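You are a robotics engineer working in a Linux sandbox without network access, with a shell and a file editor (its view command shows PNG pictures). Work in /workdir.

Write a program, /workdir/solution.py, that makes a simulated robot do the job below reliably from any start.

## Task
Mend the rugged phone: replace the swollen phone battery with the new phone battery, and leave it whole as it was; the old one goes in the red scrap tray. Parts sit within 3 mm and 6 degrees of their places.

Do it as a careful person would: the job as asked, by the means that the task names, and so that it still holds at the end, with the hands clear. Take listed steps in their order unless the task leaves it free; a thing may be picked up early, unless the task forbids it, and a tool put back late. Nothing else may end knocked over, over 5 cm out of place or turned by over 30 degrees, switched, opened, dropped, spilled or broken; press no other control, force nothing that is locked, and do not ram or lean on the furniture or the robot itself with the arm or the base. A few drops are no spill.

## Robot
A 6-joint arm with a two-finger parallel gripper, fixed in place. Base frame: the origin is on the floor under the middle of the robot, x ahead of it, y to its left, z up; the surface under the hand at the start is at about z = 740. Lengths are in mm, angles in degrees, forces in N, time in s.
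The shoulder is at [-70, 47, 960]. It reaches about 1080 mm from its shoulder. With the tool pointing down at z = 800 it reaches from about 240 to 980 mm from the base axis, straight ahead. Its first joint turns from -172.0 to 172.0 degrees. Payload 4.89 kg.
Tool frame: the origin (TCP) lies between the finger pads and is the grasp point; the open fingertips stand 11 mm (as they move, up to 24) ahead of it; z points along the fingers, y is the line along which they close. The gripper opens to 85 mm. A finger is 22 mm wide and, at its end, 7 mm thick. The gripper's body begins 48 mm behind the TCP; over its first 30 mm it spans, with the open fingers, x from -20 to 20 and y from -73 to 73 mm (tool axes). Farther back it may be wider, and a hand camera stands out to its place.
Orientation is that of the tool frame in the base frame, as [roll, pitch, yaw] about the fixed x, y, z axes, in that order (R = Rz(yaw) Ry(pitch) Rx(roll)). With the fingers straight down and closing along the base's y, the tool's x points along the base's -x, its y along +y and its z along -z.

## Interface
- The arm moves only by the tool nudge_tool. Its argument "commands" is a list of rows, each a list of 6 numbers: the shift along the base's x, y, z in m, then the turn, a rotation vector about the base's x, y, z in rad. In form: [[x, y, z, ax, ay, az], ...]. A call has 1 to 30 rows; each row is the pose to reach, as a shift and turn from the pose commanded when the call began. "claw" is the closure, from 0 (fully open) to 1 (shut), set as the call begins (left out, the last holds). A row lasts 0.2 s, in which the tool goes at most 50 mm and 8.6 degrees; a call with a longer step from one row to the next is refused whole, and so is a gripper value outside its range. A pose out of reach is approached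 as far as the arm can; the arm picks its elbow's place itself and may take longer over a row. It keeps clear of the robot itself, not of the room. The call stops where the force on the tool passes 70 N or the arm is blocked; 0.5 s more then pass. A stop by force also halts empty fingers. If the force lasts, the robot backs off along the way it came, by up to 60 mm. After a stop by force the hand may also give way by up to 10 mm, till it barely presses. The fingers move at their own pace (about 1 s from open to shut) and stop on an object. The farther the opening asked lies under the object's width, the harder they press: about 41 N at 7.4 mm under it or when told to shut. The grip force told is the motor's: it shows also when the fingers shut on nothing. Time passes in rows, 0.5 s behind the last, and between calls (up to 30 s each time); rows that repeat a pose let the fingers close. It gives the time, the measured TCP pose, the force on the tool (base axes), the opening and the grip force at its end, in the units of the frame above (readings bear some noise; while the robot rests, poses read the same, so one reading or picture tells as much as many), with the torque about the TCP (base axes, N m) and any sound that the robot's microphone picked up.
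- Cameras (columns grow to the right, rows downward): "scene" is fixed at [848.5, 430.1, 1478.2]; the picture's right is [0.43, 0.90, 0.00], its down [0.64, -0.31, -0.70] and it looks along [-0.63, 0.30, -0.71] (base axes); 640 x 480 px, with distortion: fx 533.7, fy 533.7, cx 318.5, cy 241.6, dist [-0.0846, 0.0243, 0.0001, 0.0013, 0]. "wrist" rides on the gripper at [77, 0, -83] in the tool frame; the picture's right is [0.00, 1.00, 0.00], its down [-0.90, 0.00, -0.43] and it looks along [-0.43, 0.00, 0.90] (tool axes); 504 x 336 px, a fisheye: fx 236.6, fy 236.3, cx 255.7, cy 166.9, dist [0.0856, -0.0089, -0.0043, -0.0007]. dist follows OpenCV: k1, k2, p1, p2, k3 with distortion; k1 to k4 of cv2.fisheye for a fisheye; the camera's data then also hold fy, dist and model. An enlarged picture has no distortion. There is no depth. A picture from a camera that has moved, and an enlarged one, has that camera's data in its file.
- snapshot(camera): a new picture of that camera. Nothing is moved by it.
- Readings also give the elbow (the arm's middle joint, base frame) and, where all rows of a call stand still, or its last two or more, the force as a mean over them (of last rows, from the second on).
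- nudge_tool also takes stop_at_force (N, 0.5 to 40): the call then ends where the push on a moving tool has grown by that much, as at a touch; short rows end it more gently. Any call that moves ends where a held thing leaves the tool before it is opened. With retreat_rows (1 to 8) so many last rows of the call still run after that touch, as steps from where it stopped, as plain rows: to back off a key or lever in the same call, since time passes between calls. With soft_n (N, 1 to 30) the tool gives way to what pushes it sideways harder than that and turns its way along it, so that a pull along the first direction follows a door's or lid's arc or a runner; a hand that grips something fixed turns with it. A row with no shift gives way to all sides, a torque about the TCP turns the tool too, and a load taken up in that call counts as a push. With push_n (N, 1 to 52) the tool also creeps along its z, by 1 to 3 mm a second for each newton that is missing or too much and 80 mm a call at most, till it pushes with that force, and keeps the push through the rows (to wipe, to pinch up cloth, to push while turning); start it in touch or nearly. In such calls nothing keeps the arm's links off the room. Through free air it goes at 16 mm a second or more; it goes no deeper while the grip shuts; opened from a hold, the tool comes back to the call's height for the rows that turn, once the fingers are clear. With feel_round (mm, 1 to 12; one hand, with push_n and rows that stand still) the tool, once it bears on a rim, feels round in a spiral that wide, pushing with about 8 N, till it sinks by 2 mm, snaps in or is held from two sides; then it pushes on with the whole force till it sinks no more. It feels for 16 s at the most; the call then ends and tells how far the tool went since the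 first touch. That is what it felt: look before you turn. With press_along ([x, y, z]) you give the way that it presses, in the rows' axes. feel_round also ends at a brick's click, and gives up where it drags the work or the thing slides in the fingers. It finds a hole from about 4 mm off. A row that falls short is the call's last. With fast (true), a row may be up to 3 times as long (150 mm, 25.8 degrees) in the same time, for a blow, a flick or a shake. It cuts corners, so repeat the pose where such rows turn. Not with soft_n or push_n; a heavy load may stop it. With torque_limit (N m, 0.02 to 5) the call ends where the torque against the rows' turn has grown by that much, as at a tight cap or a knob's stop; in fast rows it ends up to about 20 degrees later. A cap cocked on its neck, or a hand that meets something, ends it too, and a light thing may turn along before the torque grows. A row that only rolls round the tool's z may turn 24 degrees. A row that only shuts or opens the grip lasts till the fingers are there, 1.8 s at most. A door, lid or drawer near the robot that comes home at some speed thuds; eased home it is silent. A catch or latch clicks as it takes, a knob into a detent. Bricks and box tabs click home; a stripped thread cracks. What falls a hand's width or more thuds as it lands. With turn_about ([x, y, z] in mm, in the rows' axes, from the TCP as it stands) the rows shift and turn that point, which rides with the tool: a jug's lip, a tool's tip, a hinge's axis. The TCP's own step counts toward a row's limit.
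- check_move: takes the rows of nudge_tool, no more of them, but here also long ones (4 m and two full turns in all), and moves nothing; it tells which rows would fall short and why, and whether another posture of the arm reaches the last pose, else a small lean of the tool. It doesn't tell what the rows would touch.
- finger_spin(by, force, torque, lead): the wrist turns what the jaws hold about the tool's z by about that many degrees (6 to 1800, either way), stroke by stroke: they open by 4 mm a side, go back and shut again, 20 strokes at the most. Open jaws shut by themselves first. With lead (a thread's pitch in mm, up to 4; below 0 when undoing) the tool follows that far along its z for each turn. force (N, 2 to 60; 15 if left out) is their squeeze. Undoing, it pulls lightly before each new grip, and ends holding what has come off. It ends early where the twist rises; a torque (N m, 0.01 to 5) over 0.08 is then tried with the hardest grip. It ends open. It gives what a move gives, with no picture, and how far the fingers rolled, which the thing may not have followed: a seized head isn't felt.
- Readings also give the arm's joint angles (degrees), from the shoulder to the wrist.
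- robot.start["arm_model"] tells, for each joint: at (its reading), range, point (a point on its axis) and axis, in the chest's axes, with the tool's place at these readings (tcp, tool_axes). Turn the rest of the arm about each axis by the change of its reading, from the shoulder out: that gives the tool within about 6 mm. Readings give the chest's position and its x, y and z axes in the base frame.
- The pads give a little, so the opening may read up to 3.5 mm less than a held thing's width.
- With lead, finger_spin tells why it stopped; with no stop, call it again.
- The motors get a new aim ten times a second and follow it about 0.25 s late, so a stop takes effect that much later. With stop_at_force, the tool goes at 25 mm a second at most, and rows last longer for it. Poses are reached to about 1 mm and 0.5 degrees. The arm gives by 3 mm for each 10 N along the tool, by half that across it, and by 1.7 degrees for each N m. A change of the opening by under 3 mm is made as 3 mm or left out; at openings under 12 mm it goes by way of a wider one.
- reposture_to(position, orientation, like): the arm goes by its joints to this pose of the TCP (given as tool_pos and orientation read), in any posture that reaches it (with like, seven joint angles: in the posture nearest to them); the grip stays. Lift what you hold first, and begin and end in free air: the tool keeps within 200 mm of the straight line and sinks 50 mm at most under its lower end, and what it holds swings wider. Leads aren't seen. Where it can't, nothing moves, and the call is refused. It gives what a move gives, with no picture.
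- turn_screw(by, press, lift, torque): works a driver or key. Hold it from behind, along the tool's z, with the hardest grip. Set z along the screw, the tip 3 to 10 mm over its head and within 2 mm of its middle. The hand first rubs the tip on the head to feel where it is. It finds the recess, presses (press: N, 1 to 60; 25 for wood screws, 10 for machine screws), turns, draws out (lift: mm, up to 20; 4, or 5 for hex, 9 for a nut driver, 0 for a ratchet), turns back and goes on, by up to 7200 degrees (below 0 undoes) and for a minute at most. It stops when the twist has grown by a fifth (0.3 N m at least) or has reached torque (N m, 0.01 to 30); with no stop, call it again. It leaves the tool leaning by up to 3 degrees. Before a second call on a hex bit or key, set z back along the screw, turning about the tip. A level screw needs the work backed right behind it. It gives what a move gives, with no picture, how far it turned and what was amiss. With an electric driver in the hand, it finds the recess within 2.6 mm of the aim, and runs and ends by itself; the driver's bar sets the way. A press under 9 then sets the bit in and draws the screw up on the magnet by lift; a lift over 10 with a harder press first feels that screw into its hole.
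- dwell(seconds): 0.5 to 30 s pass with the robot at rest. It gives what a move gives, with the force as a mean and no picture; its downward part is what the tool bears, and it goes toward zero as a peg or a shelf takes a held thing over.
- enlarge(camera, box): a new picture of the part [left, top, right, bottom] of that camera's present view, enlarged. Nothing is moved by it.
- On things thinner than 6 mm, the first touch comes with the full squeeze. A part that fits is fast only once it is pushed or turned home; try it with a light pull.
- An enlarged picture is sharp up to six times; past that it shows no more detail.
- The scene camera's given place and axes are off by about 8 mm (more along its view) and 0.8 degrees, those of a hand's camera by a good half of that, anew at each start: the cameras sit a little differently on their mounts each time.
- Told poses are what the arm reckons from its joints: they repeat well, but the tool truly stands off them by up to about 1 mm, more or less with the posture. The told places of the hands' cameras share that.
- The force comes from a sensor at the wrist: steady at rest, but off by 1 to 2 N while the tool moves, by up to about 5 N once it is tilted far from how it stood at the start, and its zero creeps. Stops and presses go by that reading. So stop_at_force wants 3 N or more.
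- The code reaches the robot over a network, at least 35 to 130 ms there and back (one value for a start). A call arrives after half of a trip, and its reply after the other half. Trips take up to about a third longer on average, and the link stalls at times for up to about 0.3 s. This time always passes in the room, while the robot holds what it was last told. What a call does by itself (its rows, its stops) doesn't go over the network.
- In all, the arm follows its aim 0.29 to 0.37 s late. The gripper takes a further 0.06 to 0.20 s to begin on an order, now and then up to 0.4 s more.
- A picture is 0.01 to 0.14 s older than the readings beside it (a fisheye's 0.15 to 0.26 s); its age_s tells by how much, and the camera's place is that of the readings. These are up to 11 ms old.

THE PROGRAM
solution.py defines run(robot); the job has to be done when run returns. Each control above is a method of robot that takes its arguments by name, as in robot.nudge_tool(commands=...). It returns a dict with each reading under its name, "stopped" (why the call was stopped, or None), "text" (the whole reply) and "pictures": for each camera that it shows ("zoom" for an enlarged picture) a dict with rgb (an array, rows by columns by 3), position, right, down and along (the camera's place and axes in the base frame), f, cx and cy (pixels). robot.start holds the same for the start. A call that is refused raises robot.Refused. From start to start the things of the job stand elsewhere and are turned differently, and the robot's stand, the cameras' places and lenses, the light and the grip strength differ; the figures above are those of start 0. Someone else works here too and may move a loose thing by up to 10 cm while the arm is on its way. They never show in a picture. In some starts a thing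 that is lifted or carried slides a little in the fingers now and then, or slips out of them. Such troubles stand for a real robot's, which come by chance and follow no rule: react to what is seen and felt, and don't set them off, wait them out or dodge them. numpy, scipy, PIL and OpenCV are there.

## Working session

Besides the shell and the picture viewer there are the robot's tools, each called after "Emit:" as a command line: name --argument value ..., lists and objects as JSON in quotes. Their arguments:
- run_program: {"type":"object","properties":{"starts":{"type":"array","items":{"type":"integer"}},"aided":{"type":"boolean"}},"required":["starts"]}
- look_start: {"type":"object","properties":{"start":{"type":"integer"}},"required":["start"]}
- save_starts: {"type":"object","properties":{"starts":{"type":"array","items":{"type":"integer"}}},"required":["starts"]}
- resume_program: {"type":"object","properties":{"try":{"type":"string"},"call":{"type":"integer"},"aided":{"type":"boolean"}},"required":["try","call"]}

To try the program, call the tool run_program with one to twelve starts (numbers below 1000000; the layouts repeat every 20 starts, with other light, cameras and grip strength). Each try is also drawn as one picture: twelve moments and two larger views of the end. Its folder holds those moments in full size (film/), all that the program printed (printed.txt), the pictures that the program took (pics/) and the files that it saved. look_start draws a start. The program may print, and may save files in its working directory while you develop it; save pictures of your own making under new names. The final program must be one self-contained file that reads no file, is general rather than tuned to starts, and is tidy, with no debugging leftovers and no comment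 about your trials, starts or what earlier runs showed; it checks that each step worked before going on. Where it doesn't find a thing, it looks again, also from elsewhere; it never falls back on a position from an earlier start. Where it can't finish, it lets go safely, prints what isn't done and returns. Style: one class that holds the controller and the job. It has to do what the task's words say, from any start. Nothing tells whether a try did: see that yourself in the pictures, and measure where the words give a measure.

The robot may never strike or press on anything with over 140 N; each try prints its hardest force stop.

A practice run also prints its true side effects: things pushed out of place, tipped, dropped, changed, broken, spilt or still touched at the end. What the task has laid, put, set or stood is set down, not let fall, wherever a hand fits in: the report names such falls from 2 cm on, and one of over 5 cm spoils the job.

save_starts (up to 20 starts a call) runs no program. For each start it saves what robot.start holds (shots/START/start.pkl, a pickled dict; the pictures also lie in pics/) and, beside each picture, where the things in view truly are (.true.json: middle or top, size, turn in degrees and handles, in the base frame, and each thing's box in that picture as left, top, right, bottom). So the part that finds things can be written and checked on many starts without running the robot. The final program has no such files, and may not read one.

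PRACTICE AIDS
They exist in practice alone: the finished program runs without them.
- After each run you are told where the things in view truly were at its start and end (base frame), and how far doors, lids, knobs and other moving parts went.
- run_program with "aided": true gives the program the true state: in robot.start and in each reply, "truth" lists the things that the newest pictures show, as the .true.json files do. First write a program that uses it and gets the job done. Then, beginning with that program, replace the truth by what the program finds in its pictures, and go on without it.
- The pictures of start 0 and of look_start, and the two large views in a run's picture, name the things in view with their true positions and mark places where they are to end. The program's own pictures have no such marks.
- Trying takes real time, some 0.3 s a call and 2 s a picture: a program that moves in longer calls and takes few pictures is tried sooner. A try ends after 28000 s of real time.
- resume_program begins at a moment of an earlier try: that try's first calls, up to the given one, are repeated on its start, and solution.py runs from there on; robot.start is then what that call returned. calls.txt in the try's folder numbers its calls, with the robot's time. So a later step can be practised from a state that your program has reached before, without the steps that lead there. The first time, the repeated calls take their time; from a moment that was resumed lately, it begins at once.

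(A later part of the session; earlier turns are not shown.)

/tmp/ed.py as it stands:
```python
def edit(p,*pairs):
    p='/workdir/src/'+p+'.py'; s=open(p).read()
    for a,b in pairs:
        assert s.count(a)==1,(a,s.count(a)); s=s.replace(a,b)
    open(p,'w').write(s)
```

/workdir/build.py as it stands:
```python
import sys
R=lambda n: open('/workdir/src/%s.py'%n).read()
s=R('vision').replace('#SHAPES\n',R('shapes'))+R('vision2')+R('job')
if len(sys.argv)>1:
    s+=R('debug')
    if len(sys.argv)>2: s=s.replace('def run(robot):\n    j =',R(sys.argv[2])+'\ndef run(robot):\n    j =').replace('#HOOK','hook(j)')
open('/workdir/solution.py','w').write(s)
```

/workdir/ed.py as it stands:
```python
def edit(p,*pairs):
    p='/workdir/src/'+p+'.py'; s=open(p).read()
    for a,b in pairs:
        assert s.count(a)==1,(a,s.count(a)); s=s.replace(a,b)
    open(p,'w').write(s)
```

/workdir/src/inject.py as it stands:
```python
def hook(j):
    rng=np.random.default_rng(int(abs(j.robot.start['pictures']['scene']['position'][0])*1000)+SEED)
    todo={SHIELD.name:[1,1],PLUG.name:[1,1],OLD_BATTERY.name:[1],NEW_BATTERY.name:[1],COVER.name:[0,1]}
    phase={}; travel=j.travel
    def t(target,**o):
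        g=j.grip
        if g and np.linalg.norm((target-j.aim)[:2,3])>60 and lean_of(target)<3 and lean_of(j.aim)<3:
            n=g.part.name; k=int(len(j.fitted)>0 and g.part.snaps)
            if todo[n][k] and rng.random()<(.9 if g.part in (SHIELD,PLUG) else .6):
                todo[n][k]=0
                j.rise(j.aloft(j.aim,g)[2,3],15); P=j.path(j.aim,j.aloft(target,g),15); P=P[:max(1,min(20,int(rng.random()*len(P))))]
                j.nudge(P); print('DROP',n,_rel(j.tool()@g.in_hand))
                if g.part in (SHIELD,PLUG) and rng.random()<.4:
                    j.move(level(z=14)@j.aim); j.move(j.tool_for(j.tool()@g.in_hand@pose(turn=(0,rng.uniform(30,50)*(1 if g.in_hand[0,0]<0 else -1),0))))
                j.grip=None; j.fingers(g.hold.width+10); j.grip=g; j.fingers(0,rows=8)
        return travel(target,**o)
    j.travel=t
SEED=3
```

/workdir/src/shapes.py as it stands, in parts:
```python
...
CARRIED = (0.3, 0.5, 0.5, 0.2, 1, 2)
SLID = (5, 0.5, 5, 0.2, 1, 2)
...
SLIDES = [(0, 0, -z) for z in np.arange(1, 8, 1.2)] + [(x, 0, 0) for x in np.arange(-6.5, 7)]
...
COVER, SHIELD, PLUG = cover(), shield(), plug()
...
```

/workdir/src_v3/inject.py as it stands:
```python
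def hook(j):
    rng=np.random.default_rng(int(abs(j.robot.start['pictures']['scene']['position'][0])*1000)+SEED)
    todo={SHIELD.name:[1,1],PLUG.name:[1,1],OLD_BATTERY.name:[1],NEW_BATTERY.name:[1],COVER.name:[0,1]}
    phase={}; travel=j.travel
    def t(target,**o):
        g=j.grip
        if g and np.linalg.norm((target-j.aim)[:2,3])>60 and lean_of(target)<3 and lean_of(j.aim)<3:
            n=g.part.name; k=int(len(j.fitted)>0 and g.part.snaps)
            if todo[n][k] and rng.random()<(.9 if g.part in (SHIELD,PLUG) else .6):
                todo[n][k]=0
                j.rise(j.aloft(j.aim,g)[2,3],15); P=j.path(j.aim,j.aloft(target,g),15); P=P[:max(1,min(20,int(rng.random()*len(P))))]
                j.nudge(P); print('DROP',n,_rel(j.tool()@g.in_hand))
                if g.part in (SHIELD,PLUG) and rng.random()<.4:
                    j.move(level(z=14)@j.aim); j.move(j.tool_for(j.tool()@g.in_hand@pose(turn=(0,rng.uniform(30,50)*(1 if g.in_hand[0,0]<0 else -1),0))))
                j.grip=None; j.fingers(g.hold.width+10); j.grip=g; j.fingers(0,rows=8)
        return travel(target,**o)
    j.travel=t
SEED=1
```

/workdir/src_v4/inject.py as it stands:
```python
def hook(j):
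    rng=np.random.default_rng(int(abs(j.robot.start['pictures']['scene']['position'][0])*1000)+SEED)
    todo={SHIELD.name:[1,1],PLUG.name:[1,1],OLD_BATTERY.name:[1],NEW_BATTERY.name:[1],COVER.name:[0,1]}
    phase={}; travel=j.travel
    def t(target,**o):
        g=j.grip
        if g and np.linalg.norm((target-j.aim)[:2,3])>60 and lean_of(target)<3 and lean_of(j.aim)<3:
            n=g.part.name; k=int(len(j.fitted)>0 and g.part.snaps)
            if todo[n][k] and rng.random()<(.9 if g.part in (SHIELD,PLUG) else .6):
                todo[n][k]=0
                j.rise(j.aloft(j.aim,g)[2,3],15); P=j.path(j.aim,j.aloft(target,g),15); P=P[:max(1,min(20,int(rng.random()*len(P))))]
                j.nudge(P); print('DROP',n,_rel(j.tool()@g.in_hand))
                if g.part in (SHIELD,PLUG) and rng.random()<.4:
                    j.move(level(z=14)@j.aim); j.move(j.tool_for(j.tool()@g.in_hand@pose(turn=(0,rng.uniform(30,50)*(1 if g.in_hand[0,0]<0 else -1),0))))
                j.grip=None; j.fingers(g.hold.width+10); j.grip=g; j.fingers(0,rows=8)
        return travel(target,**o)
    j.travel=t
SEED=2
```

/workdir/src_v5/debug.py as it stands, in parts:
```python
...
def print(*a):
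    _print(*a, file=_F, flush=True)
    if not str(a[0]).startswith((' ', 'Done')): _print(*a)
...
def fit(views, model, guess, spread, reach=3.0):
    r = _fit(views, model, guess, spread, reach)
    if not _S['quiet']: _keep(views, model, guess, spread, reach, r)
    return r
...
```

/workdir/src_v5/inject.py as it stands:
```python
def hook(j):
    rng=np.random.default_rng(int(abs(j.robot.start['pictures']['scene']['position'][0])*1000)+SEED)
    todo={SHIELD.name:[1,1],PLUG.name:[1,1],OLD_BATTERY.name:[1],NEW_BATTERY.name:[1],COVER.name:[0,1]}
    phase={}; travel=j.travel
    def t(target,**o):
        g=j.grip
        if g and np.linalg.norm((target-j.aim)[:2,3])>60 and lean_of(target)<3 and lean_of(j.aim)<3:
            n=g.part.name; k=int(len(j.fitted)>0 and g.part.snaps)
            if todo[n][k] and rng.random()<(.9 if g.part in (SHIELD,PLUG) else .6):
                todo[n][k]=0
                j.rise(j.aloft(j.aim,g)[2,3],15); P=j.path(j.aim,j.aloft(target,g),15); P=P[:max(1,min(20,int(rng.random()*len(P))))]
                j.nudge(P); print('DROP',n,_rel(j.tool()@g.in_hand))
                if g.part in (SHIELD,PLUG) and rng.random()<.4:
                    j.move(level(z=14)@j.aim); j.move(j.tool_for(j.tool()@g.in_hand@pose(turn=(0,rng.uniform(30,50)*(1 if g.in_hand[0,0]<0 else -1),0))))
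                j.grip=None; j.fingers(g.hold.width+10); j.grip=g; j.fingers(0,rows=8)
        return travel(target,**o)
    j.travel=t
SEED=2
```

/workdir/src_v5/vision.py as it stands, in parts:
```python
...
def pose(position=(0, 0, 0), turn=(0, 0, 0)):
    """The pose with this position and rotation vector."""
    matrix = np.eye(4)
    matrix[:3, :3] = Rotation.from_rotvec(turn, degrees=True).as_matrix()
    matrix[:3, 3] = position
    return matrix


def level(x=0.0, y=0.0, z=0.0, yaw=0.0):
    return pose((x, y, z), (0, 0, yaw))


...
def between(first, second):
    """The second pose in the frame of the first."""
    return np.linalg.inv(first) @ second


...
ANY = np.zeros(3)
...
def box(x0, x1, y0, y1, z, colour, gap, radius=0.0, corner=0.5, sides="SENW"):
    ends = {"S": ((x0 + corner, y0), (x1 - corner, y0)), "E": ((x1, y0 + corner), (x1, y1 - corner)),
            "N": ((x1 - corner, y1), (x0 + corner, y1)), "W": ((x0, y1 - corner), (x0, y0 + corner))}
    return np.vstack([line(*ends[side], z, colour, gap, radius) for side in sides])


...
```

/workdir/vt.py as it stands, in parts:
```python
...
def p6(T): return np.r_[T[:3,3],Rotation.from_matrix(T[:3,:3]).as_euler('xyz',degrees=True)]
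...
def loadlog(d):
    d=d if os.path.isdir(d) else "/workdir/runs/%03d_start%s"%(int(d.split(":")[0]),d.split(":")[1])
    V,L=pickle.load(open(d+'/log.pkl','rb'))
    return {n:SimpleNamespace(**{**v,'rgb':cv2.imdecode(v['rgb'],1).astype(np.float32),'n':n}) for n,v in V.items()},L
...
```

```bash
cd /workdir && python3 - <<'E'
from ed import edit
edit('shapes',("box(-12.8, 12.8, -28.3, 28.3, 12, ANY, 1.5)","box(-12.7, 12.7, -28.2, 28.2, 12, ANY, 1.5)"))
edit('job',("slid.score > found.score + 0.1:","slid.score > found.score + 0.15:"))
E
grep -n -A60 "Trying again: the connector shield slipped" runs/032_start10/log.txt | head -5; awk '/> pick/{n=NR} /shifted in the fingers/{print n, NR}' runs/032_start10/log.txt; grep -n "check_grip" runs/032_start10/log.txt | tail -6
```

```text
580:Trying again: the connector shield slipped out of the fingers.
581-  > free_spots connector shield
582-    #269 t422 [-24.75, 0.3, 58.1, 0.1, 0.4, -0.05] err [0.0, 0.0, -0.0] F [0.2, 0.3, -0.1] op 65.1 0.1 j6 63.1  
583-    #270 t425 [27.2, -168.75, 237.9, 0.1, 0.0, -0.05] err [-0.2, -0.4, -0.1] F [0.0, 0.6, 0.0] op 85.1 0.0 j6 46.0  
584-  SPOTS [[-150.0, -116.0], [-116.0, -166.0], [116.0, -120.0]]
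715 806
660:  > check_grip
721:  > check_grip
749:  > check_grip
782:  > check_grip
834:  > check_grip
862:  > check_grip
```

```bash
cd /workdir && sed -n 705,832p runs/032_start10/log.txt | grep -v " 0.5 score" | cut -c1-190; grep -n " 0.5 score" runs/032_start10/log.txt | awk -F'score' '$2+0>0.28' | tail -8 | cut -c1-150
```

```text
  > free_spots back cover
    #321 t525 [26.7, -168.65, 237.4, -0.1, -0.1, 0.05] err [-0.7, -0.3, -0.6] F [0.0, 0.4, 0.2] op 85.1 0.1 j6 46.1  
    #323 t528 [-138.25, -105.4, 237.9, -0.2, -0.1, 0.05] err [-0.6, 0.1, -0.1] F [0.7, 0.0, 0.2] op 85.1 0.0 j6 70.7  
  SPOTS [[-182.0, -154.0], [-222.0, -108.0], [-260.0, -156.0]]
  > observe back cover
  > measure back cover
    #325 t530 [15.15, -220.14, 86.0, -0.2, -0.1, 0.05] err [-1.2, -0.1, -0.5] F [-0.2, 0.1, 0.4] op 85.1 0.0 j6 41.5  
      fit back cover marks pic [50] 0.15 score 1.00 [6.13, -220.09, -22.0, -0.0, 0.0, -0.0]
      fit back cover marks pic [50] 10 score 1.00 [6.13, -220.09, -22.07, -0.01, 0.03, -0.0]
  MEASURE back cover [6.13, -220.09, -22.0, 0.0, 0.0, -0.0]
  > pick
    #327 t532 [5.75, -220.33, 58.3, -0.4, -0.0, -0.05] err [-0.4, -0.2, 0.3] F [0.0, 0.0, 0.7] op 44.4 0.1 j6 42.6  
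    #328 t534 [5.75, -220.43, 34.0, -0.4, -0.0, -0.05] err [-0.4, -0.3, -0.1] F [0.2, -0.3, 0.7] op 44.4 0.1 j6 42.6  
    #329 t535 [5.75, -220.33, 34.1, -0.4, -0.0, -0.05] err [-0.4, -0.2, -0.0] F [-0.1, -0.1, 0.5] op 44.4 0.1 j6 42.6  
    #330 t537 [5.75, -220.33, 17.9, -0.4, -0.0, -0.05] err [-0.4, -0.2, -0.2] F [0.0, -0.2, 0.5] op 44.4 0.1 j6 42.6  
    #331 t540 [5.65, -220.43, 18.1, -0.3, 0.0, -0.05] err [-0.5, -0.3, -0.0] F [0.0, -0.3, 1.0] op 34.8 42.0 j6 42.6  
  > check_grip
      fit back cover marks pic [51] 0.2 score 0.94 [5.96, -220.63, -22.03, 0.0, 0.03, 0.0]
  GRIP back cover [0.3, 0.01, -40.13, 0.3, 0.03, 0.05]
    #333 t542 [5.65, -220.33, 27.5, -0.4, -0.0, -0.05] err [-0.5, -0.2, -0.6] F [0.3, 0.1, 0.2] op 34.8 41.6 j6 42.6  
  > insert
    #334 t544 [5.45, -220.63, 59.3, -0.4, -0.0, -0.05] err [-0.7, -0.5, -0.1] F [-0.5, 0.0, -0.2] op 34.8 42.2 j6 42.6  
    #335 t547 [-0.65, 0.37, 58.8, -0.4, 0.0, 0.05] err [-0.4, -0.1, -0.3] F [-0.2, -0.2, 0.0] op 34.8 41.9 j6 61.0  
    #336 t549 [-0.35, 0.17, 53.7, -0.4, -0.0, -0.05] err [-0.1, -0.3, -0.4] F [0.3, 0.2, -0.1] op 34.8 41.6 j6 61.0  
  > check_grip
  GRIP back cover [0.3, 0.01, -40.13, 0.3, 0.03, 0.05]
    #338 t551 [-0.25, 0.47, 46.2, -0.4, -0.0, -0.05] err [0.0, 0.0, 0.1] F [-0.3, -0.1, 0.0] op 34.8 42.1 j6 61.0  
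    #339 t553 [-0.35, 0.57, 42.2, -0.3, 0.0, 0.05] err [0.0, 0.0, 0.0] F [0.0, 0.0, 0.7] op 34.8 42.1 j6 61.0 stopped in row 7: the force on the tool changed by as much as was asked; the com
    #340 t554 [-0.25, 0.57, 42.1, -0.1, 0.0, 0.05] err [0.1, 0.0, 2.7] F [-0.1, -1.0, 7.3] op 34.8 41.7 j6 60.9  
  > height_over
  HEIGHT 1.97 [-0.0, 0.26, 1.97, 0.2, 0.03, 0.1]
    #341 t556 [-0.25, 0.87, 42.0, -0.3, 0.0, 0.15] err [0.1, 0.3, 6.6] F [-2.0, -3.4, 16.7] op 34.8 41.8 j6 60.9  
    #342 t558 [-0.25, 0.77, 41.8, -0.2, -0.1, 0.15] err [0.1, 0.2, 10.4] F [-3.1, -2.5, 26.0] op 34.8 41.3 j6 60.8  
    #343 t560 [-0.25, 0.87, 41.8, -0.2, -0.1, 0.15] err [0.1, 0.3, 14.4] F [-3.5, -4.8, 34.4] op 34.8 41.7 j6 60.8  
    #344 t561 [-0.15, 0.77, 41.2, -0.2, -0.2, 0.15] err [0.2, 0.2, 16.0] F [-4.6, -8.9, 39.4] op 34.8 41.7 j6 60.8  
    #345 t564 [-0.15, 0.27, 52.2, -0.6, 0.0, -0.25] err [0.1, -0.2, 0.1] F [-0.1, 0.1, -0.3] op 34.8 42.0 j6 61.3  
  > check_grip
      fit back cover marks pic [53] 5 score 0.38 [1.18, -0.08, 12.82, -0.29, -0.11, -1.57]
  GRIP back cover [0.3, 0.01, -40.13, 0.3, 0.03, 0.05]
Trying again: the back cover has shifted in the fingers.
  > set_down
    #347 t565 [-0.35, -0.13, 59.2, -0.6, 0.0, -0.25] err [-0.1, -0.6, 0.1] F [-0.2, 0.1, -0.4] op 34.8 41.6 j6 61.3  
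    #348 t570 [-182.59, -154.16, 58.6, -0.6, 0.0, -0.25] err [-0.3, -0.4, -0.5] F [0.0, 0.2, -0.4] op 34.8 42.2 j6 75.1  
    #349 t572 [-182.49, -153.96, 27.5, -0.6, 0.0, -0.25] err [-0.2, -0.2, -0.6] F [0.2, -0.2, -0.1] op 34.8 42.1 j6 75.1  
    #350 t575 [-182.39, -153.66, 16.3, -0.5, -0.0, -0.35] err [0.0, 0.0, 0.0] F [0.0, 0.1, 0.8] op 34.8 42.4 j6 75.1 stopped in row 11: the force on the tool changed by as much as was asked;
  > release
    #351 t577 [-182.39, -153.66, 16.3, -0.5, 0.0, -0.25] err [0.0, 0.0, 0.0] F [-0.2, -0.2, 0.4] op 43.3 0.0 j6 75.1  
    #352 t579 [-182.39, -153.86, 48.5, -0.5, 0.0, -0.25] err [0.0, -0.2, 0.2] F [-0.5, 0.2, 0.0] op 43.3 0.2 j6 75.1  
  > free_spots back cover
    #353 t580 [-182.39, -154.16, 57.9, -0.5, 0.0, -0.25] err [0.0, -0.5, -0.3] F [-0.3, 0.0, 0.3] op 43.3 0.1 j6 75.1  
    #354 t582 [27.5, -168.45, 237.9, 0.1, -0.1, 0.25] err [0.1, -0.1, -0.1] F [-0.3, 0.0, 0.1] op 85.1 0.1 j6 45.6  
  SPOTS [[12.0, -224.0], [60.0, -260.0], [8.0, -164.0]]
  > observe back cover
  > measure back cover
    #356 t585 [-172.29, -154.37, 87.0, -0.1, 0.1, -0.25] err [-0.2, -0.3, 0.5] F [0.2, 0.0, 0.0] op 85.1 0.0 j6 73.4  
      fit back cover marks pic [55] 0.15 score 1.00 [-181.94, -153.71, -22.0, -0.0, 0.0, -5.31]
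      fit back cover marks pic [55] 10 score 1.00 [-181.94, -153.72, -22.01, -0.05, 0.04, -5.32]
  MEASURE back cover [-181.94, -153.71, -22.0, 0.0, 0.0, -5.31]
  > pick
    #358 t587 [-181.99, -154.06, 58.2, 0.2, 0.1, -5.45] err [-0.1, -0.4, 0.2] F [0.0, -0.1, 0.4] op 43.7 0.1 j6 80.0  
    #359 t588 [-181.79, -154.26, 33.8, 0.2, 0.0, -5.45] err [0.1, -0.6, -0.3] F [-0.1, 0.1, 0.1] op 43.7 0.1 j6 80.0  
    #360 t590 [-181.79, -154.26, 33.9, 0.2, 0.0, -5.45] err [0.1, -0.6, -0.2] F [0.1, -0.1, 0.2] op 43.7 0.0 j6 80.0  
    #361 t591 [-181.49, -153.26, 34.0, 0.2, 0.0, -5.45] err [0.6, 0.1, -0.1] F [-0.3, 0.0, -0.1] op 43.7 0.0 j6 80.0  
    #362 t592 [-182.49, -154.06, 33.9, 0.2, 0.0, -5.45] err [-0.1, -0.4, -0.2] F [0.3, 0.1, 0.0] op 43.7 0.1 j6 80.1  
    #363 t594 [-182.49, -154.06, 33.9, 0.2, 0.0, -5.45] err [-0.5, -0.7, -0.2] F [0.1, 0.2, 0.1] op 43.7 0.2 j6 80.1  
    #364 t596 [-182.49, -154.06, 18.3, 0.2, 0.0, -5.45] err [-0.5, -0.7, 0.2] F [0.2, 0.2, 0.2] op 43.7 0.1 j6 80.1  
876:      fit back cover marks pic [57] 0.5 score 0.95 [0.03, 0.08, 13.94, 0.0, -0.06, -0.25]
877:      fit back cover marks pic [57] 0.5 score 0.95 [0.53, 0.19, 13.73, -0.0, -0.46, -0.14]
878:      fit back cover marks pic [57] 0.5 score 0.46 [1.74, 0.15, 13.76, 0.0, -0.16, -0.17]
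879:      fit back cover marks pic [57] 0.5 score 0.37 [2.77, 0.14, 13.9, 0.0, -0.42, -0.19]
880:      fit back cover marks pic [57] 0.5 score 0.35 [3.78, 0.14, 13.91, 0.0, -0.42, -0.19]
881:      fit back cover marks pic [57] 0.5 score 0.39 [4.78, 0.13, 13.92, 0.0, -0.43, -0.19]
882:      fit back cover marks pic [57] 0.5 score 0.35 [5.78, 0.13, 13.93, 0.0, -0.42, -0.2]
883:      fit back cover marks pic [57] 0.5 score 0.38 [6.78, 0.13, 13.94, 0.0, -0.42, -0.19]
```

```bash
cd /workdir && python3 - <<'E'
from ed import edit
edit('shapes',("SLIDES = [(0, 0, -z) for z in np.arange(1, 8, 1.2)] + [(x, 0, 0) for x in np.arange(-6.5, 7)]",
"""SLIDES = [*(level(z=-z) for z in np.arange(1, 8, 1.2)), *(level(x=x) for x in np.arange(-6.5, 7)),
          *(level(yaw=yaw) for yaw in np.arange(-11, 12, 2))]     # ways in which a part may shift in the fingers"""))
edit('job',("expected @ pose(slide), CARRIED","expected @ slide, CARRIED"))
E
cat > t29.py <<'E'
from vt import *
V,L=loadlog('32:10')
for n in (52,53,57):
    e=[e for e in L if e['ns']==[n]][0]; v=V[n]; v.camera=e['cameras'][0]; t=time.time()
    f=fit([v],COVER.marks,e['guess'],CARRIED,1.5)
    S=[fit([v],COVER.marks,e['guess']@s,CARRIED,1.5) for s in SLIDES]; s=max(S,key=lambda r:r.score)
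    r=fit([v],COVER.marks,s.place,SLID,1.5)
    print(n,f.score,np.round([x.score for x in S[-12:]],2),r.score,p6(between(e['phone'],r.place)),time.time()-t)
E
python3 t29.py
```

```text
52 0.3027255135706596 [0.24 0.34 0.95 0.95 0.95 0.95 0.29 0.27 0.23 0.2  0.19 0.21] 0.9552197838860254 [-0.11 -0.08 14.42 -0.1   0.   -4.79] 1.1563262939453125
53 0.1086355670978715 [0.11 0.27 0.69 0.75 0.74 0.17 0.13 0.13 0.08 0.06 0.06 0.07] 0.9506688831892041 [ 0.01 -0.08 13.89 -0.29  0.07 -5.17] 0.911468505859375
57 0.9482297156224022 [0.2  0.19 0.25 0.34 0.95 0.95 0.95 0.95 0.35 0.24 0.2  0.19] 0.9470020523971623 [ 0.34  0.17 13.63  0.   -0.33 -0.18] 0.8960673809051514
```

```bash
cd /workdir && sed -i 's/^SEED=3/SEED=4/' src/inject.py && python3 build.py d inject && python3 -c "import ast;ast.parse(open('solution.py').read())"
```

```text
(no output)
```

Emit:
run_program --starts '[341,343,346,349,351,354,356,358]' --aided true

```text
start 341: the program ran to its end; ended at 735 s after 413 calls; force stops 0; side effects: none; picture: runs/033_start341/film.png
truly, at the start (base frame, mm): new phone battery middle [132.0, 659.0, 744.0], turned -83.0 degrees; phone back cover middle [310.0, 545.0, 776.0], turned 0.0 degrees; red scrap tray top [535.0, 560.0, 744.0], turned 0.0 degrees; scrap tray middle [535.0, 560.0, 751.0], turned 0.0 degrees
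truly, at the end (base frame, mm): phone back cover middle [310.0, 545.0, 776.0], turned 0.0 degrees; swollen phone battery middle [521.0, 560.0, 748.0], turned 1.0 degrees; red scrap tray top [535.0, 560.0, 744.0], turned 0.0 degrees; scrap tray middle [535.0, 560.0, 751.0], turned 0.0 degrees; speed controller middle [735.0, 520.0, 744.0], turned 0.0 degrees; flight controller middle [735.0, 610.0, 744.0], turned 0.0 degrees; drone camera middle [735.0, 683.0, 752.0], turned 0.0 degrees; motor arm middle [856.0, 570.0, 757.0], turned 178.0 degrees; motor arm middle [856.0, 512.0, 757.0], turned -178.0 degrees; motor arm middle [856.0, 635.0, 757.0], turned -179.0 degrees; motor arm middle [856.0, 695.0, 757.0], turned 179.0 degrees; leaflet middle [315.0, 854.0, 873.0], turned -7.0 degrees
DROP connector shield [-23.65, -106.57, 19.6, 0.1, 0.0, 0.03]
Trying again: the connector shield slipped out of the fingers.
DROP swollen battery [210.2, 14.32, 19.6, -0.0, 0.0, 0.0]
Trying again: the swollen battery slipped out of the fingers.
DROP new battery [-1.65, 14.49, 18.7, -0.01, -0.05, -10.69]
Trying again: the new battery slipped out of the fingers.
DROP battery connector [-54.13, -53.77, 18.72, -0.1, -0.06, 0.28]
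Trying again: the battery connector slipped out of the fingers.
DROP connector shield [-36.9, -101.64, 19.1, 0.0, 0.0, 2.12]
Trying again: the connector shield slipped out of the fingers.
DROP back cover [-0.22, -204.34, 18.15, -0.0, 0.13, -0.03]
Trying again: the back cover slipped out of the fingers.

start 343: the program ran to its end; ended at 721 s after 414 calls; force stops 0; side effects: none; picture: runs/033_start343/film.png
truly, at the start (base frame, mm): new phone battery middle [-6.0, 434.0, 744.0], turned -150.0 degrees; phone back cover middle [210.0, 545.0, 776.0], turned 0.0 degrees; red scrap tray top [435.0, 560.0, 744.0], turned 0.0 degrees
truly, at the end (base frame, mm): phone back cover middle [210.0, 545.0, 776.0], turned 0.0 degrees; swollen phone battery middle [435.0, 560.0, 748.0], turned -180.0 degrees; red scrap tray top [435.0, 560.0, 744.0], turned 0.0 degrees; scrap tray middle [435.0, 560.0, 751.0], turned 0.0 degrees; speed controller middle [635.0, 520.0, 744.0], turned 0.0 degrees; flight controller middle [635.0, 610.0, 744.0], turned 0.0 degrees; drone camera middle [635.0, 682.0, 752.0], turned 0.0 degrees; motor arm middle [756.0, 570.0, 757.0], turned 178.0 degrees; motor arm middle [756.0, 511.0, 757.0], turned -178.0 degrees; motor arm middle [756.0, 635.0, 757.0], turned -179.0 degrees; motor arm middle [756.0, 695.0, 757.0], turned 179.0 degrees; leaflet middle [87.0, 789.0, 873.0], turned 16.0 degrees
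DROP connector shield [-29.02, -10.08, 19.2, 0.1, -0.0, 0.16]
Trying again: the connector shield slipped out of the fingers.
DROP battery connector [-27.33, -13.73, 19.1, 0.1, -0.0, -0.0]
Trying again: the battery connector slipped out of the fingers.
DROP swollen battery [182.44, 12.52, 18.5, 0.3, -0.2, 0.02]
Trying again: the swollen battery slipped out of the fingers.
DROP battery connector [-27.03, -13.84, 18.82, 0.0, -0.06, -0.25]
Trying again: the battery connector slipped out of the fingers.
DROP connector shield [-4.68, -23.24, 18.29, 0.1, 0.13, -0.11]
Trying again: the connector shield slipped out of the fingers.

start 346: the program ran to its end; ended at 845 s after 447 calls; force stops 0; side effects: none; picture: runs/033_start346/film.png
truly, at the start (base frame, mm): new phone battery middle [416.0, 485.0, 744.0], turned -16.0 degrees; phone back cover middle [605.0, 308.0, 776.0], turned -45.0 degrees; red scrap tray top [774.0, 159.0, 744.0], turned -45.0 degrees; scrap tray middle [774.0, 159.0, 751.0], turned -45.0 degrees
truly, at the end (base frame, mm): phone back cover middle [605.0, 308.0, 776.0], turned -45.0 degrees; swollen phone battery middle [763.0, 169.0, 748.0], turned -45.0 degrees; red scrap tray top [774.0, 159.0, 744.0], turned -45.0 degrees; scrap tray middle [774.0, 159.0, 751.0], turned -45.0 degrees; speed controller middle [887.0, -11.0, 744.0], turned -45.0 degrees; flight controller middle [951.0, 53.0, 744.0], turned -45.0 degrees; drone camera middle [1002.0, 104.0, 752.0], turned -45.0 degrees; motor arm middle [1008.0, -60.0, 757.0], turned 133.0 degrees; motor arm middle [967.0, -102.0, 757.0], turned 137.0 degrees; motor arm middle [1054.0, -15.0, 757.0], turned 136.0 degrees; motor arm middle [1097.0,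 28.0, 757.0], turned 134.0 degrees; leaflet middle [839.0, 517.0, 873.0], turned -42.0 degrees
DROP connector shield [-24.79, -80.05, 19.3, -0.0, 0.0, 0.08]
Trying again: the connector shield slipped out of the fingers.
DROP battery connector [-29.14, -28.67, 18.6, 0.1, -0.0, -0.04]
Trying again: the battery connector slipped out of the fingers.
DROP swollen battery [210.7, 13.31, 18.7, 0.0, 0.0, -0.01]
Trying again: the swollen battery slipped out of the fingers.
DROP battery connector [-31.3, -71.43, 19.02, -0.1, -0.07, -0.07]
Trying again: the battery connector slipped out of the fingers.
DROP connector shield [25.41, -108.78, 19.42, 0.0, -0.12, 0.31]
Trying again: the connector shield slipped out of the fingers.
DROP back cover [0.01, -177.46, 18.45, -0.0, 0.02, -0.01]
Trying again: the back cover slipped out of the fingers.

start 349: the program ran to its end; ended at 976 s after 487 calls; force stops 0; side effects: none; picture: runs/033_start349/film.png
truly, at the start (base frame, mm): new phone battery middle [-15.0, 580.0, 744.0], turned 176.0 degrees; phone back cover middle [210.0, 645.0, 776.0], turned 0.0 degrees; red scrap tray top [435.0, 660.0, 744.0], turned 0.0 degrees
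truly, at the end (base frame, mm): phone back cover middle [210.0, 645.0, 776.0], turned 0.0 degrees; swollen phone battery middle [434.0, 660.0, 748.0], turned 0.0 degrees; red scrap tray top [435.0, 660.0, 744.0], turned 0.0 degrees; scrap tray middle [435.0, 660.0, 751.0], turned 0.0 degrees; speed controller middle [635.0, 620.0, 744.0], turned 0.0 degrees; flight controller middle [635.0, 710.0, 744.0], turned 0.0 degrees; drone camera middle [635.0, 783.0, 752.0], turned 0.0 degrees; motor arm middle [756.0, 670.0, 757.0], turned 178.0 degrees; motor arm middle [756.0, 612.0, 757.0], turned -178.0 degrees; motor arm middle [756.0, 735.0, 757.0], turned -179.0 degrees; motor arm middle [756.0, 795.0, 757.0], turned 179.0 degrees; leaflet middle [133.0, 919.0, 873.0], turned -2.0 degrees
DROP connector shield [-22.02, -39.74, 19.1, 0.1, 0.0, 0.03]
Trying again: the connector shield slipped out of the fingers.
DROP battery connector [-29.4, -13.15, 18.9, 0.1, 0.0, -0.03]
Trying again: the battery connector slipped out of the fingers.
DROP new battery [-69.39, -24.56, 19.43, -0.01, -0.28, -69.5]
Trying again: the new battery slipped out of the fingers.
DROP battery connector [-53.85, -101.21, 18.62, -0.0, -0.07, -1.24]
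Trying again: the battery connector slipped out of the fingers.
DROP connector shield [-6.8, -59.97, 19.24, 0.07, -0.25, 94.25]
Trying again: the connector shield slipped out of the fingers.

start 351: the program ran to its end; ended at 1094 s after 534 calls; force stops 0; side effects: none; picture: runs/033_start351/film.png
truly, at the start (base frame, mm): new phone battery middle [75.0, 734.0, 744.0], turned -165.0 degrees; phone back cover middle [210.0, 645.0, 776.0], turned 0.0 degrees; red scrap tray top [435.0, 660.0, 744.0], turned 0.0 degrees
truly, at the end (base frame, mm): phone back cover middle [210.0, 645.0, 776.0], turned 0.0 degrees; swollen phone battery middle [435.0, 661.0, 748.0], turned 0.0 degrees; red scrap tray top [435.0, 660.0, 744.0], turned 0.0 degrees; scrap tray middle [435.0, 660.0, 751.0], turned 0.0 degrees; speed controller middle [635.0, 620.0, 744.0], turned 0.0 degrees; flight controller middle [635.0, 710.0, 744.0], turned 0.0 degrees; drone camera middle [635.0, 782.0, 752.0], turned 0.0 degrees; motor arm middle [756.0, 670.0, 757.0], turned 178.0 degrees; motor arm middle [756.0, 611.0, 757.0], turned -178.0 degrees; motor arm middle [756.0, 735.0, 757.0], turned -179.0 degrees; motor arm middle [756.0, 795.0, 757.0], turned 179.0 degrees; leaflet middle [98.0, 915.0, 873.0], turned 8.0 degrees
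DROP connector shield [-21.03, -12.44, 19.4, 0.0, 0.0, 0.09]
Trying again: the connector shield slipped out of the fingers.
DROP battery connector [-54.26, -51.21, 19.5, -0.1, 0.2, -0.07]
Trying again: the battery connector slipped out of the fingers.
DROP swollen battery [153.0, 9.96, 18.4, 0.1, 0.1, -0.09]
Trying again: the swollen battery slipped out of the fingers.
DROP new battery [0.59, 12.61, 18.85, -0.1, 0.32, -23.68]
Trying again: the new battery slipped out of the fingers.
DROP battery connector [-45.99, -37.81, 18.82, 0.0, 0.02, 0.1]
Trying again: the battery connector slipped out of the fingers.
DROP connector shield [-21.36, -104.12, 19.41, 0.01, -0.08, -0.03]
Trying again: the connector shield slipped out of the fingers.

start 354: the program ran to its end; ended at 991 s after 546 calls; force stops 0; side effects: none; picture: runs/033_start354/film.png
truly, at the start (base frame, mm): new phone battery middle [200.0, 369.0, 744.0], turned 27.0 degrees; phone back cover middle [260.0, 545.0, 776.0], turned 0.0 degrees; red scrap tray top [485.0, 560.0, 744.0], turned 0.0 degrees; scrap tray middle [485.0, 560.0, 751.0], turned 0.0 degrees; leaflet middle [320.0, 765.0, 873.0], turned 12.0 degrees; speed controller middle [685.0, 520.0, 744.0], turned 0.0 degrees
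truly, at the end (base frame, mm): phone back cover middle [260.0, 545.0, 776.0], turned 0.0 degrees; swollen phone battery middle [484.0, 560.0, 748.0], turned 0.0 degrees; red scrap tray top [485.0, 560.0, 744.0], turned 0.0 degrees; scrap tray middle [485.0, 560.0, 751.0], turned 0.0 degrees; speed controller middle [685.0, 520.0, 744.0], turned 0.0 degrees; flight controller middle [685.0, 610.0, 744.0], turned 0.0 degrees; drone camera middle [685.0, 682.0, 752.0], turned 0.0 degrees; leaflet middle [320.0, 765.0, 873.0], turned 12.0 degrees; motor arm middle [806.0, 570.0, 757.0], turned 178.0 degrees; motor arm middle [806.0, 511.0, 757.0], turned -178.0 degrees; motor arm middle [806.0, 635.0, 757.0], turned -179.0 degrees; motor arm middle [806.0, 695.0, 757.0], turned 179.0 degrees
DROP connector shield [-16.86, -12.98, 19.7, -0.0, 0.0, -0.02]
Trying again: the connector shield slipped out of the fingers.
DROP new battery [3.89, -40.71, 19.19, -0.0, -0.2, 6.27]
Trying again: the new battery slipped out of the fingers.
Trying again: the new battery slipped out of the fingers.
Trying again: the fingers didn't close on the new battery.
DROP battery connector [-43.59, -22.82, 18.73, -0.2, 0.02, -0.08]
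Trying again: the battery connector slipped out of the fingers.
DROP connector shield [-38.1, -79.57, 18.7, 0.01, -0.1, 0.1]
Trying again: the connector shield slipped out of the fingers.
DROP back cover [18.46, -101.15, 19.57, 0.0, 0.02, -0.0]
Trying again: the back cover slipped out of the fingers.

start 356: the program ran to its end; ended at 1035 s after 558 calls; force stops 0; side effects: none; picture: runs/033_start356/film.png
truly, at the start (base frame, mm): new phone battery middle [358.0, 658.0, 744.0], turned 12.0 degrees; phone back cover middle [310.0, 545.0, 776.0], turned 0.0 degrees; red scrap tray top [535.0, 560.0, 744.0], turned 0.0 degrees
truly, at the end (base frame, mm): phone back cover middle [310.0, 545.0, 776.0], turned 0.0 degrees; swollen phone battery middle [535.0, 560.0, 748.0], turned 0.0 degrees; red scrap tray top [535.0, 560.0, 744.0], turned 0.0 degrees; scrap tray middle [535.0, 560.0, 751.0], turned 0.0 degrees; speed controller middle [735.0, 520.0, 744.0], turned 0.0 degrees; flight controller middle [735.0, 610.0, 744.0], turned 0.0 degrees; drone camera middle [735.0, 682.0, 752.0], turned 0.0 degrees; leaflet middle [421.0, 837.0, 873.0], turned -5.0 degrees; motor arm middle [856.0, 570.0, 757.0], turned 178.0 degrees; motor arm middle [856.0, 511.0, 757.0], turned -178.0 degrees; motor arm middle [856.0, 634.0, 757.0], turned -179.0 degrees; motor arm middle [856.0, 695.0, 757.0], turned 179.0 degrees
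DROP connector shield [-25.66, -106.88, 19.3, 0.1, -0.1, -0.04]
Trying again: the connector shield slipped out of the fingers.
DROP battery connector [-30.9, -85.83, 18.7, 0.1, 0.0, -0.13]
Trying again: the battery connector slipped out of the fingers.
DROP swollen battery [181.42, 11.8, 19.2, -0.0, 0.1, -0.02]
Trying again: the swollen battery slipped out of the fingers.
DROP new battery [41.61, 84.59, 18.86, 0.0, 0.09, 9.45]
Trying again: the new battery slipped out of the fingers.
Trying again: the new battery slipped out of the fingers.
Trying again: the new battery slipped out of the fingers.
DROP battery connector [-28.6, -71.19, 18.43, -0.1, -0.08, 4.7]
Trying again: the battery connector slipped out of the fingers.
DROP connector shield [15.48, -80.11, 18.82, 0.01, -0.12, 0.14]
Trying again: the connector shield slipped out of the fingers.
DROP back cover [-0.31, -43.7, 18.65, 0.1, -0.18, -0.07]
Trying again: the back cover slipped out of the fingers.

start 358: the program ran to its end; ended at 1166 s after 590 calls; force stops 0; side effects: none; picture: runs/033_start358/film.png
truly, at the start (base frame, mm): new phone battery middle [70.0, 646.0, 744.0], turned -52.0 degrees; phone back cover middle [310.0, 645.0, 776.0], turned 0.0 degrees; red scrap tray top [535.0, 660.0, 744.0], turned 0.0 degrees
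truly, at the end (base frame, mm): phone back cover middle [310.0, 645.0, 776.0], turned 0.0 degrees; swollen phone battery middle [535.0, 660.0, 748.0], turned 0.0 degrees; red scrap tray top [536.0, 660.0, 744.0], turned 0.0 degrees; scrap tray middle [536.0, 660.0, 751.0], turned 0.0 degrees; speed controller middle [735.0, 620.0, 744.0], turned 0.0 degrees; flight controller middle [735.0, 710.0, 744.0], turned 0.0 degrees; drone camera middle [735.0, 782.0, 752.0], turned 0.0 degrees; leaflet middle [392.0, 915.0, 873.0], turned -16.0 degrees; motor arm middle [856.0, 670.0, 757.0], turned 178.0 degrees; motor arm middle [856.0, 611.0, 757.0], turned -178.0 degrees; motor arm middle [856.0, 734.0, 757.0], turned -179.0 degrees; motor arm middle [856.0, 795.0, 757.0], turned 179.0 degrees
DROP connector shield [-25.44, -104.72, 18.7, 0.0, 0.0, 0.04]
Trying again: the connector shield slipped out of the fingers.
Trying again: the fingers didn't close on the connector shield.
Trying again: the fingers found no room beside the connector shield.
DROP battery connector [-27.94, -28.98, 18.8, 0.0, 0.0, -0.05]
Trying again: the battery connector slipped out of the fingers.
DROP swollen battery [109.81, 6.22, 19.3, -0.0, 0.1, -0.0]
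Trying again: the swollen battery slipped out of the fingers.
DROP connector shield [-1.5, -35.87, 18.91, 0.01, -0.11, 0.12]
Trying again: the connector shield slipped out of the fingers.
DROP back cover [-0.32, -222.06, 18.85, -0.0, 0.01, 0.05]
Trying again: the back cover slipped out of the fingers.
```

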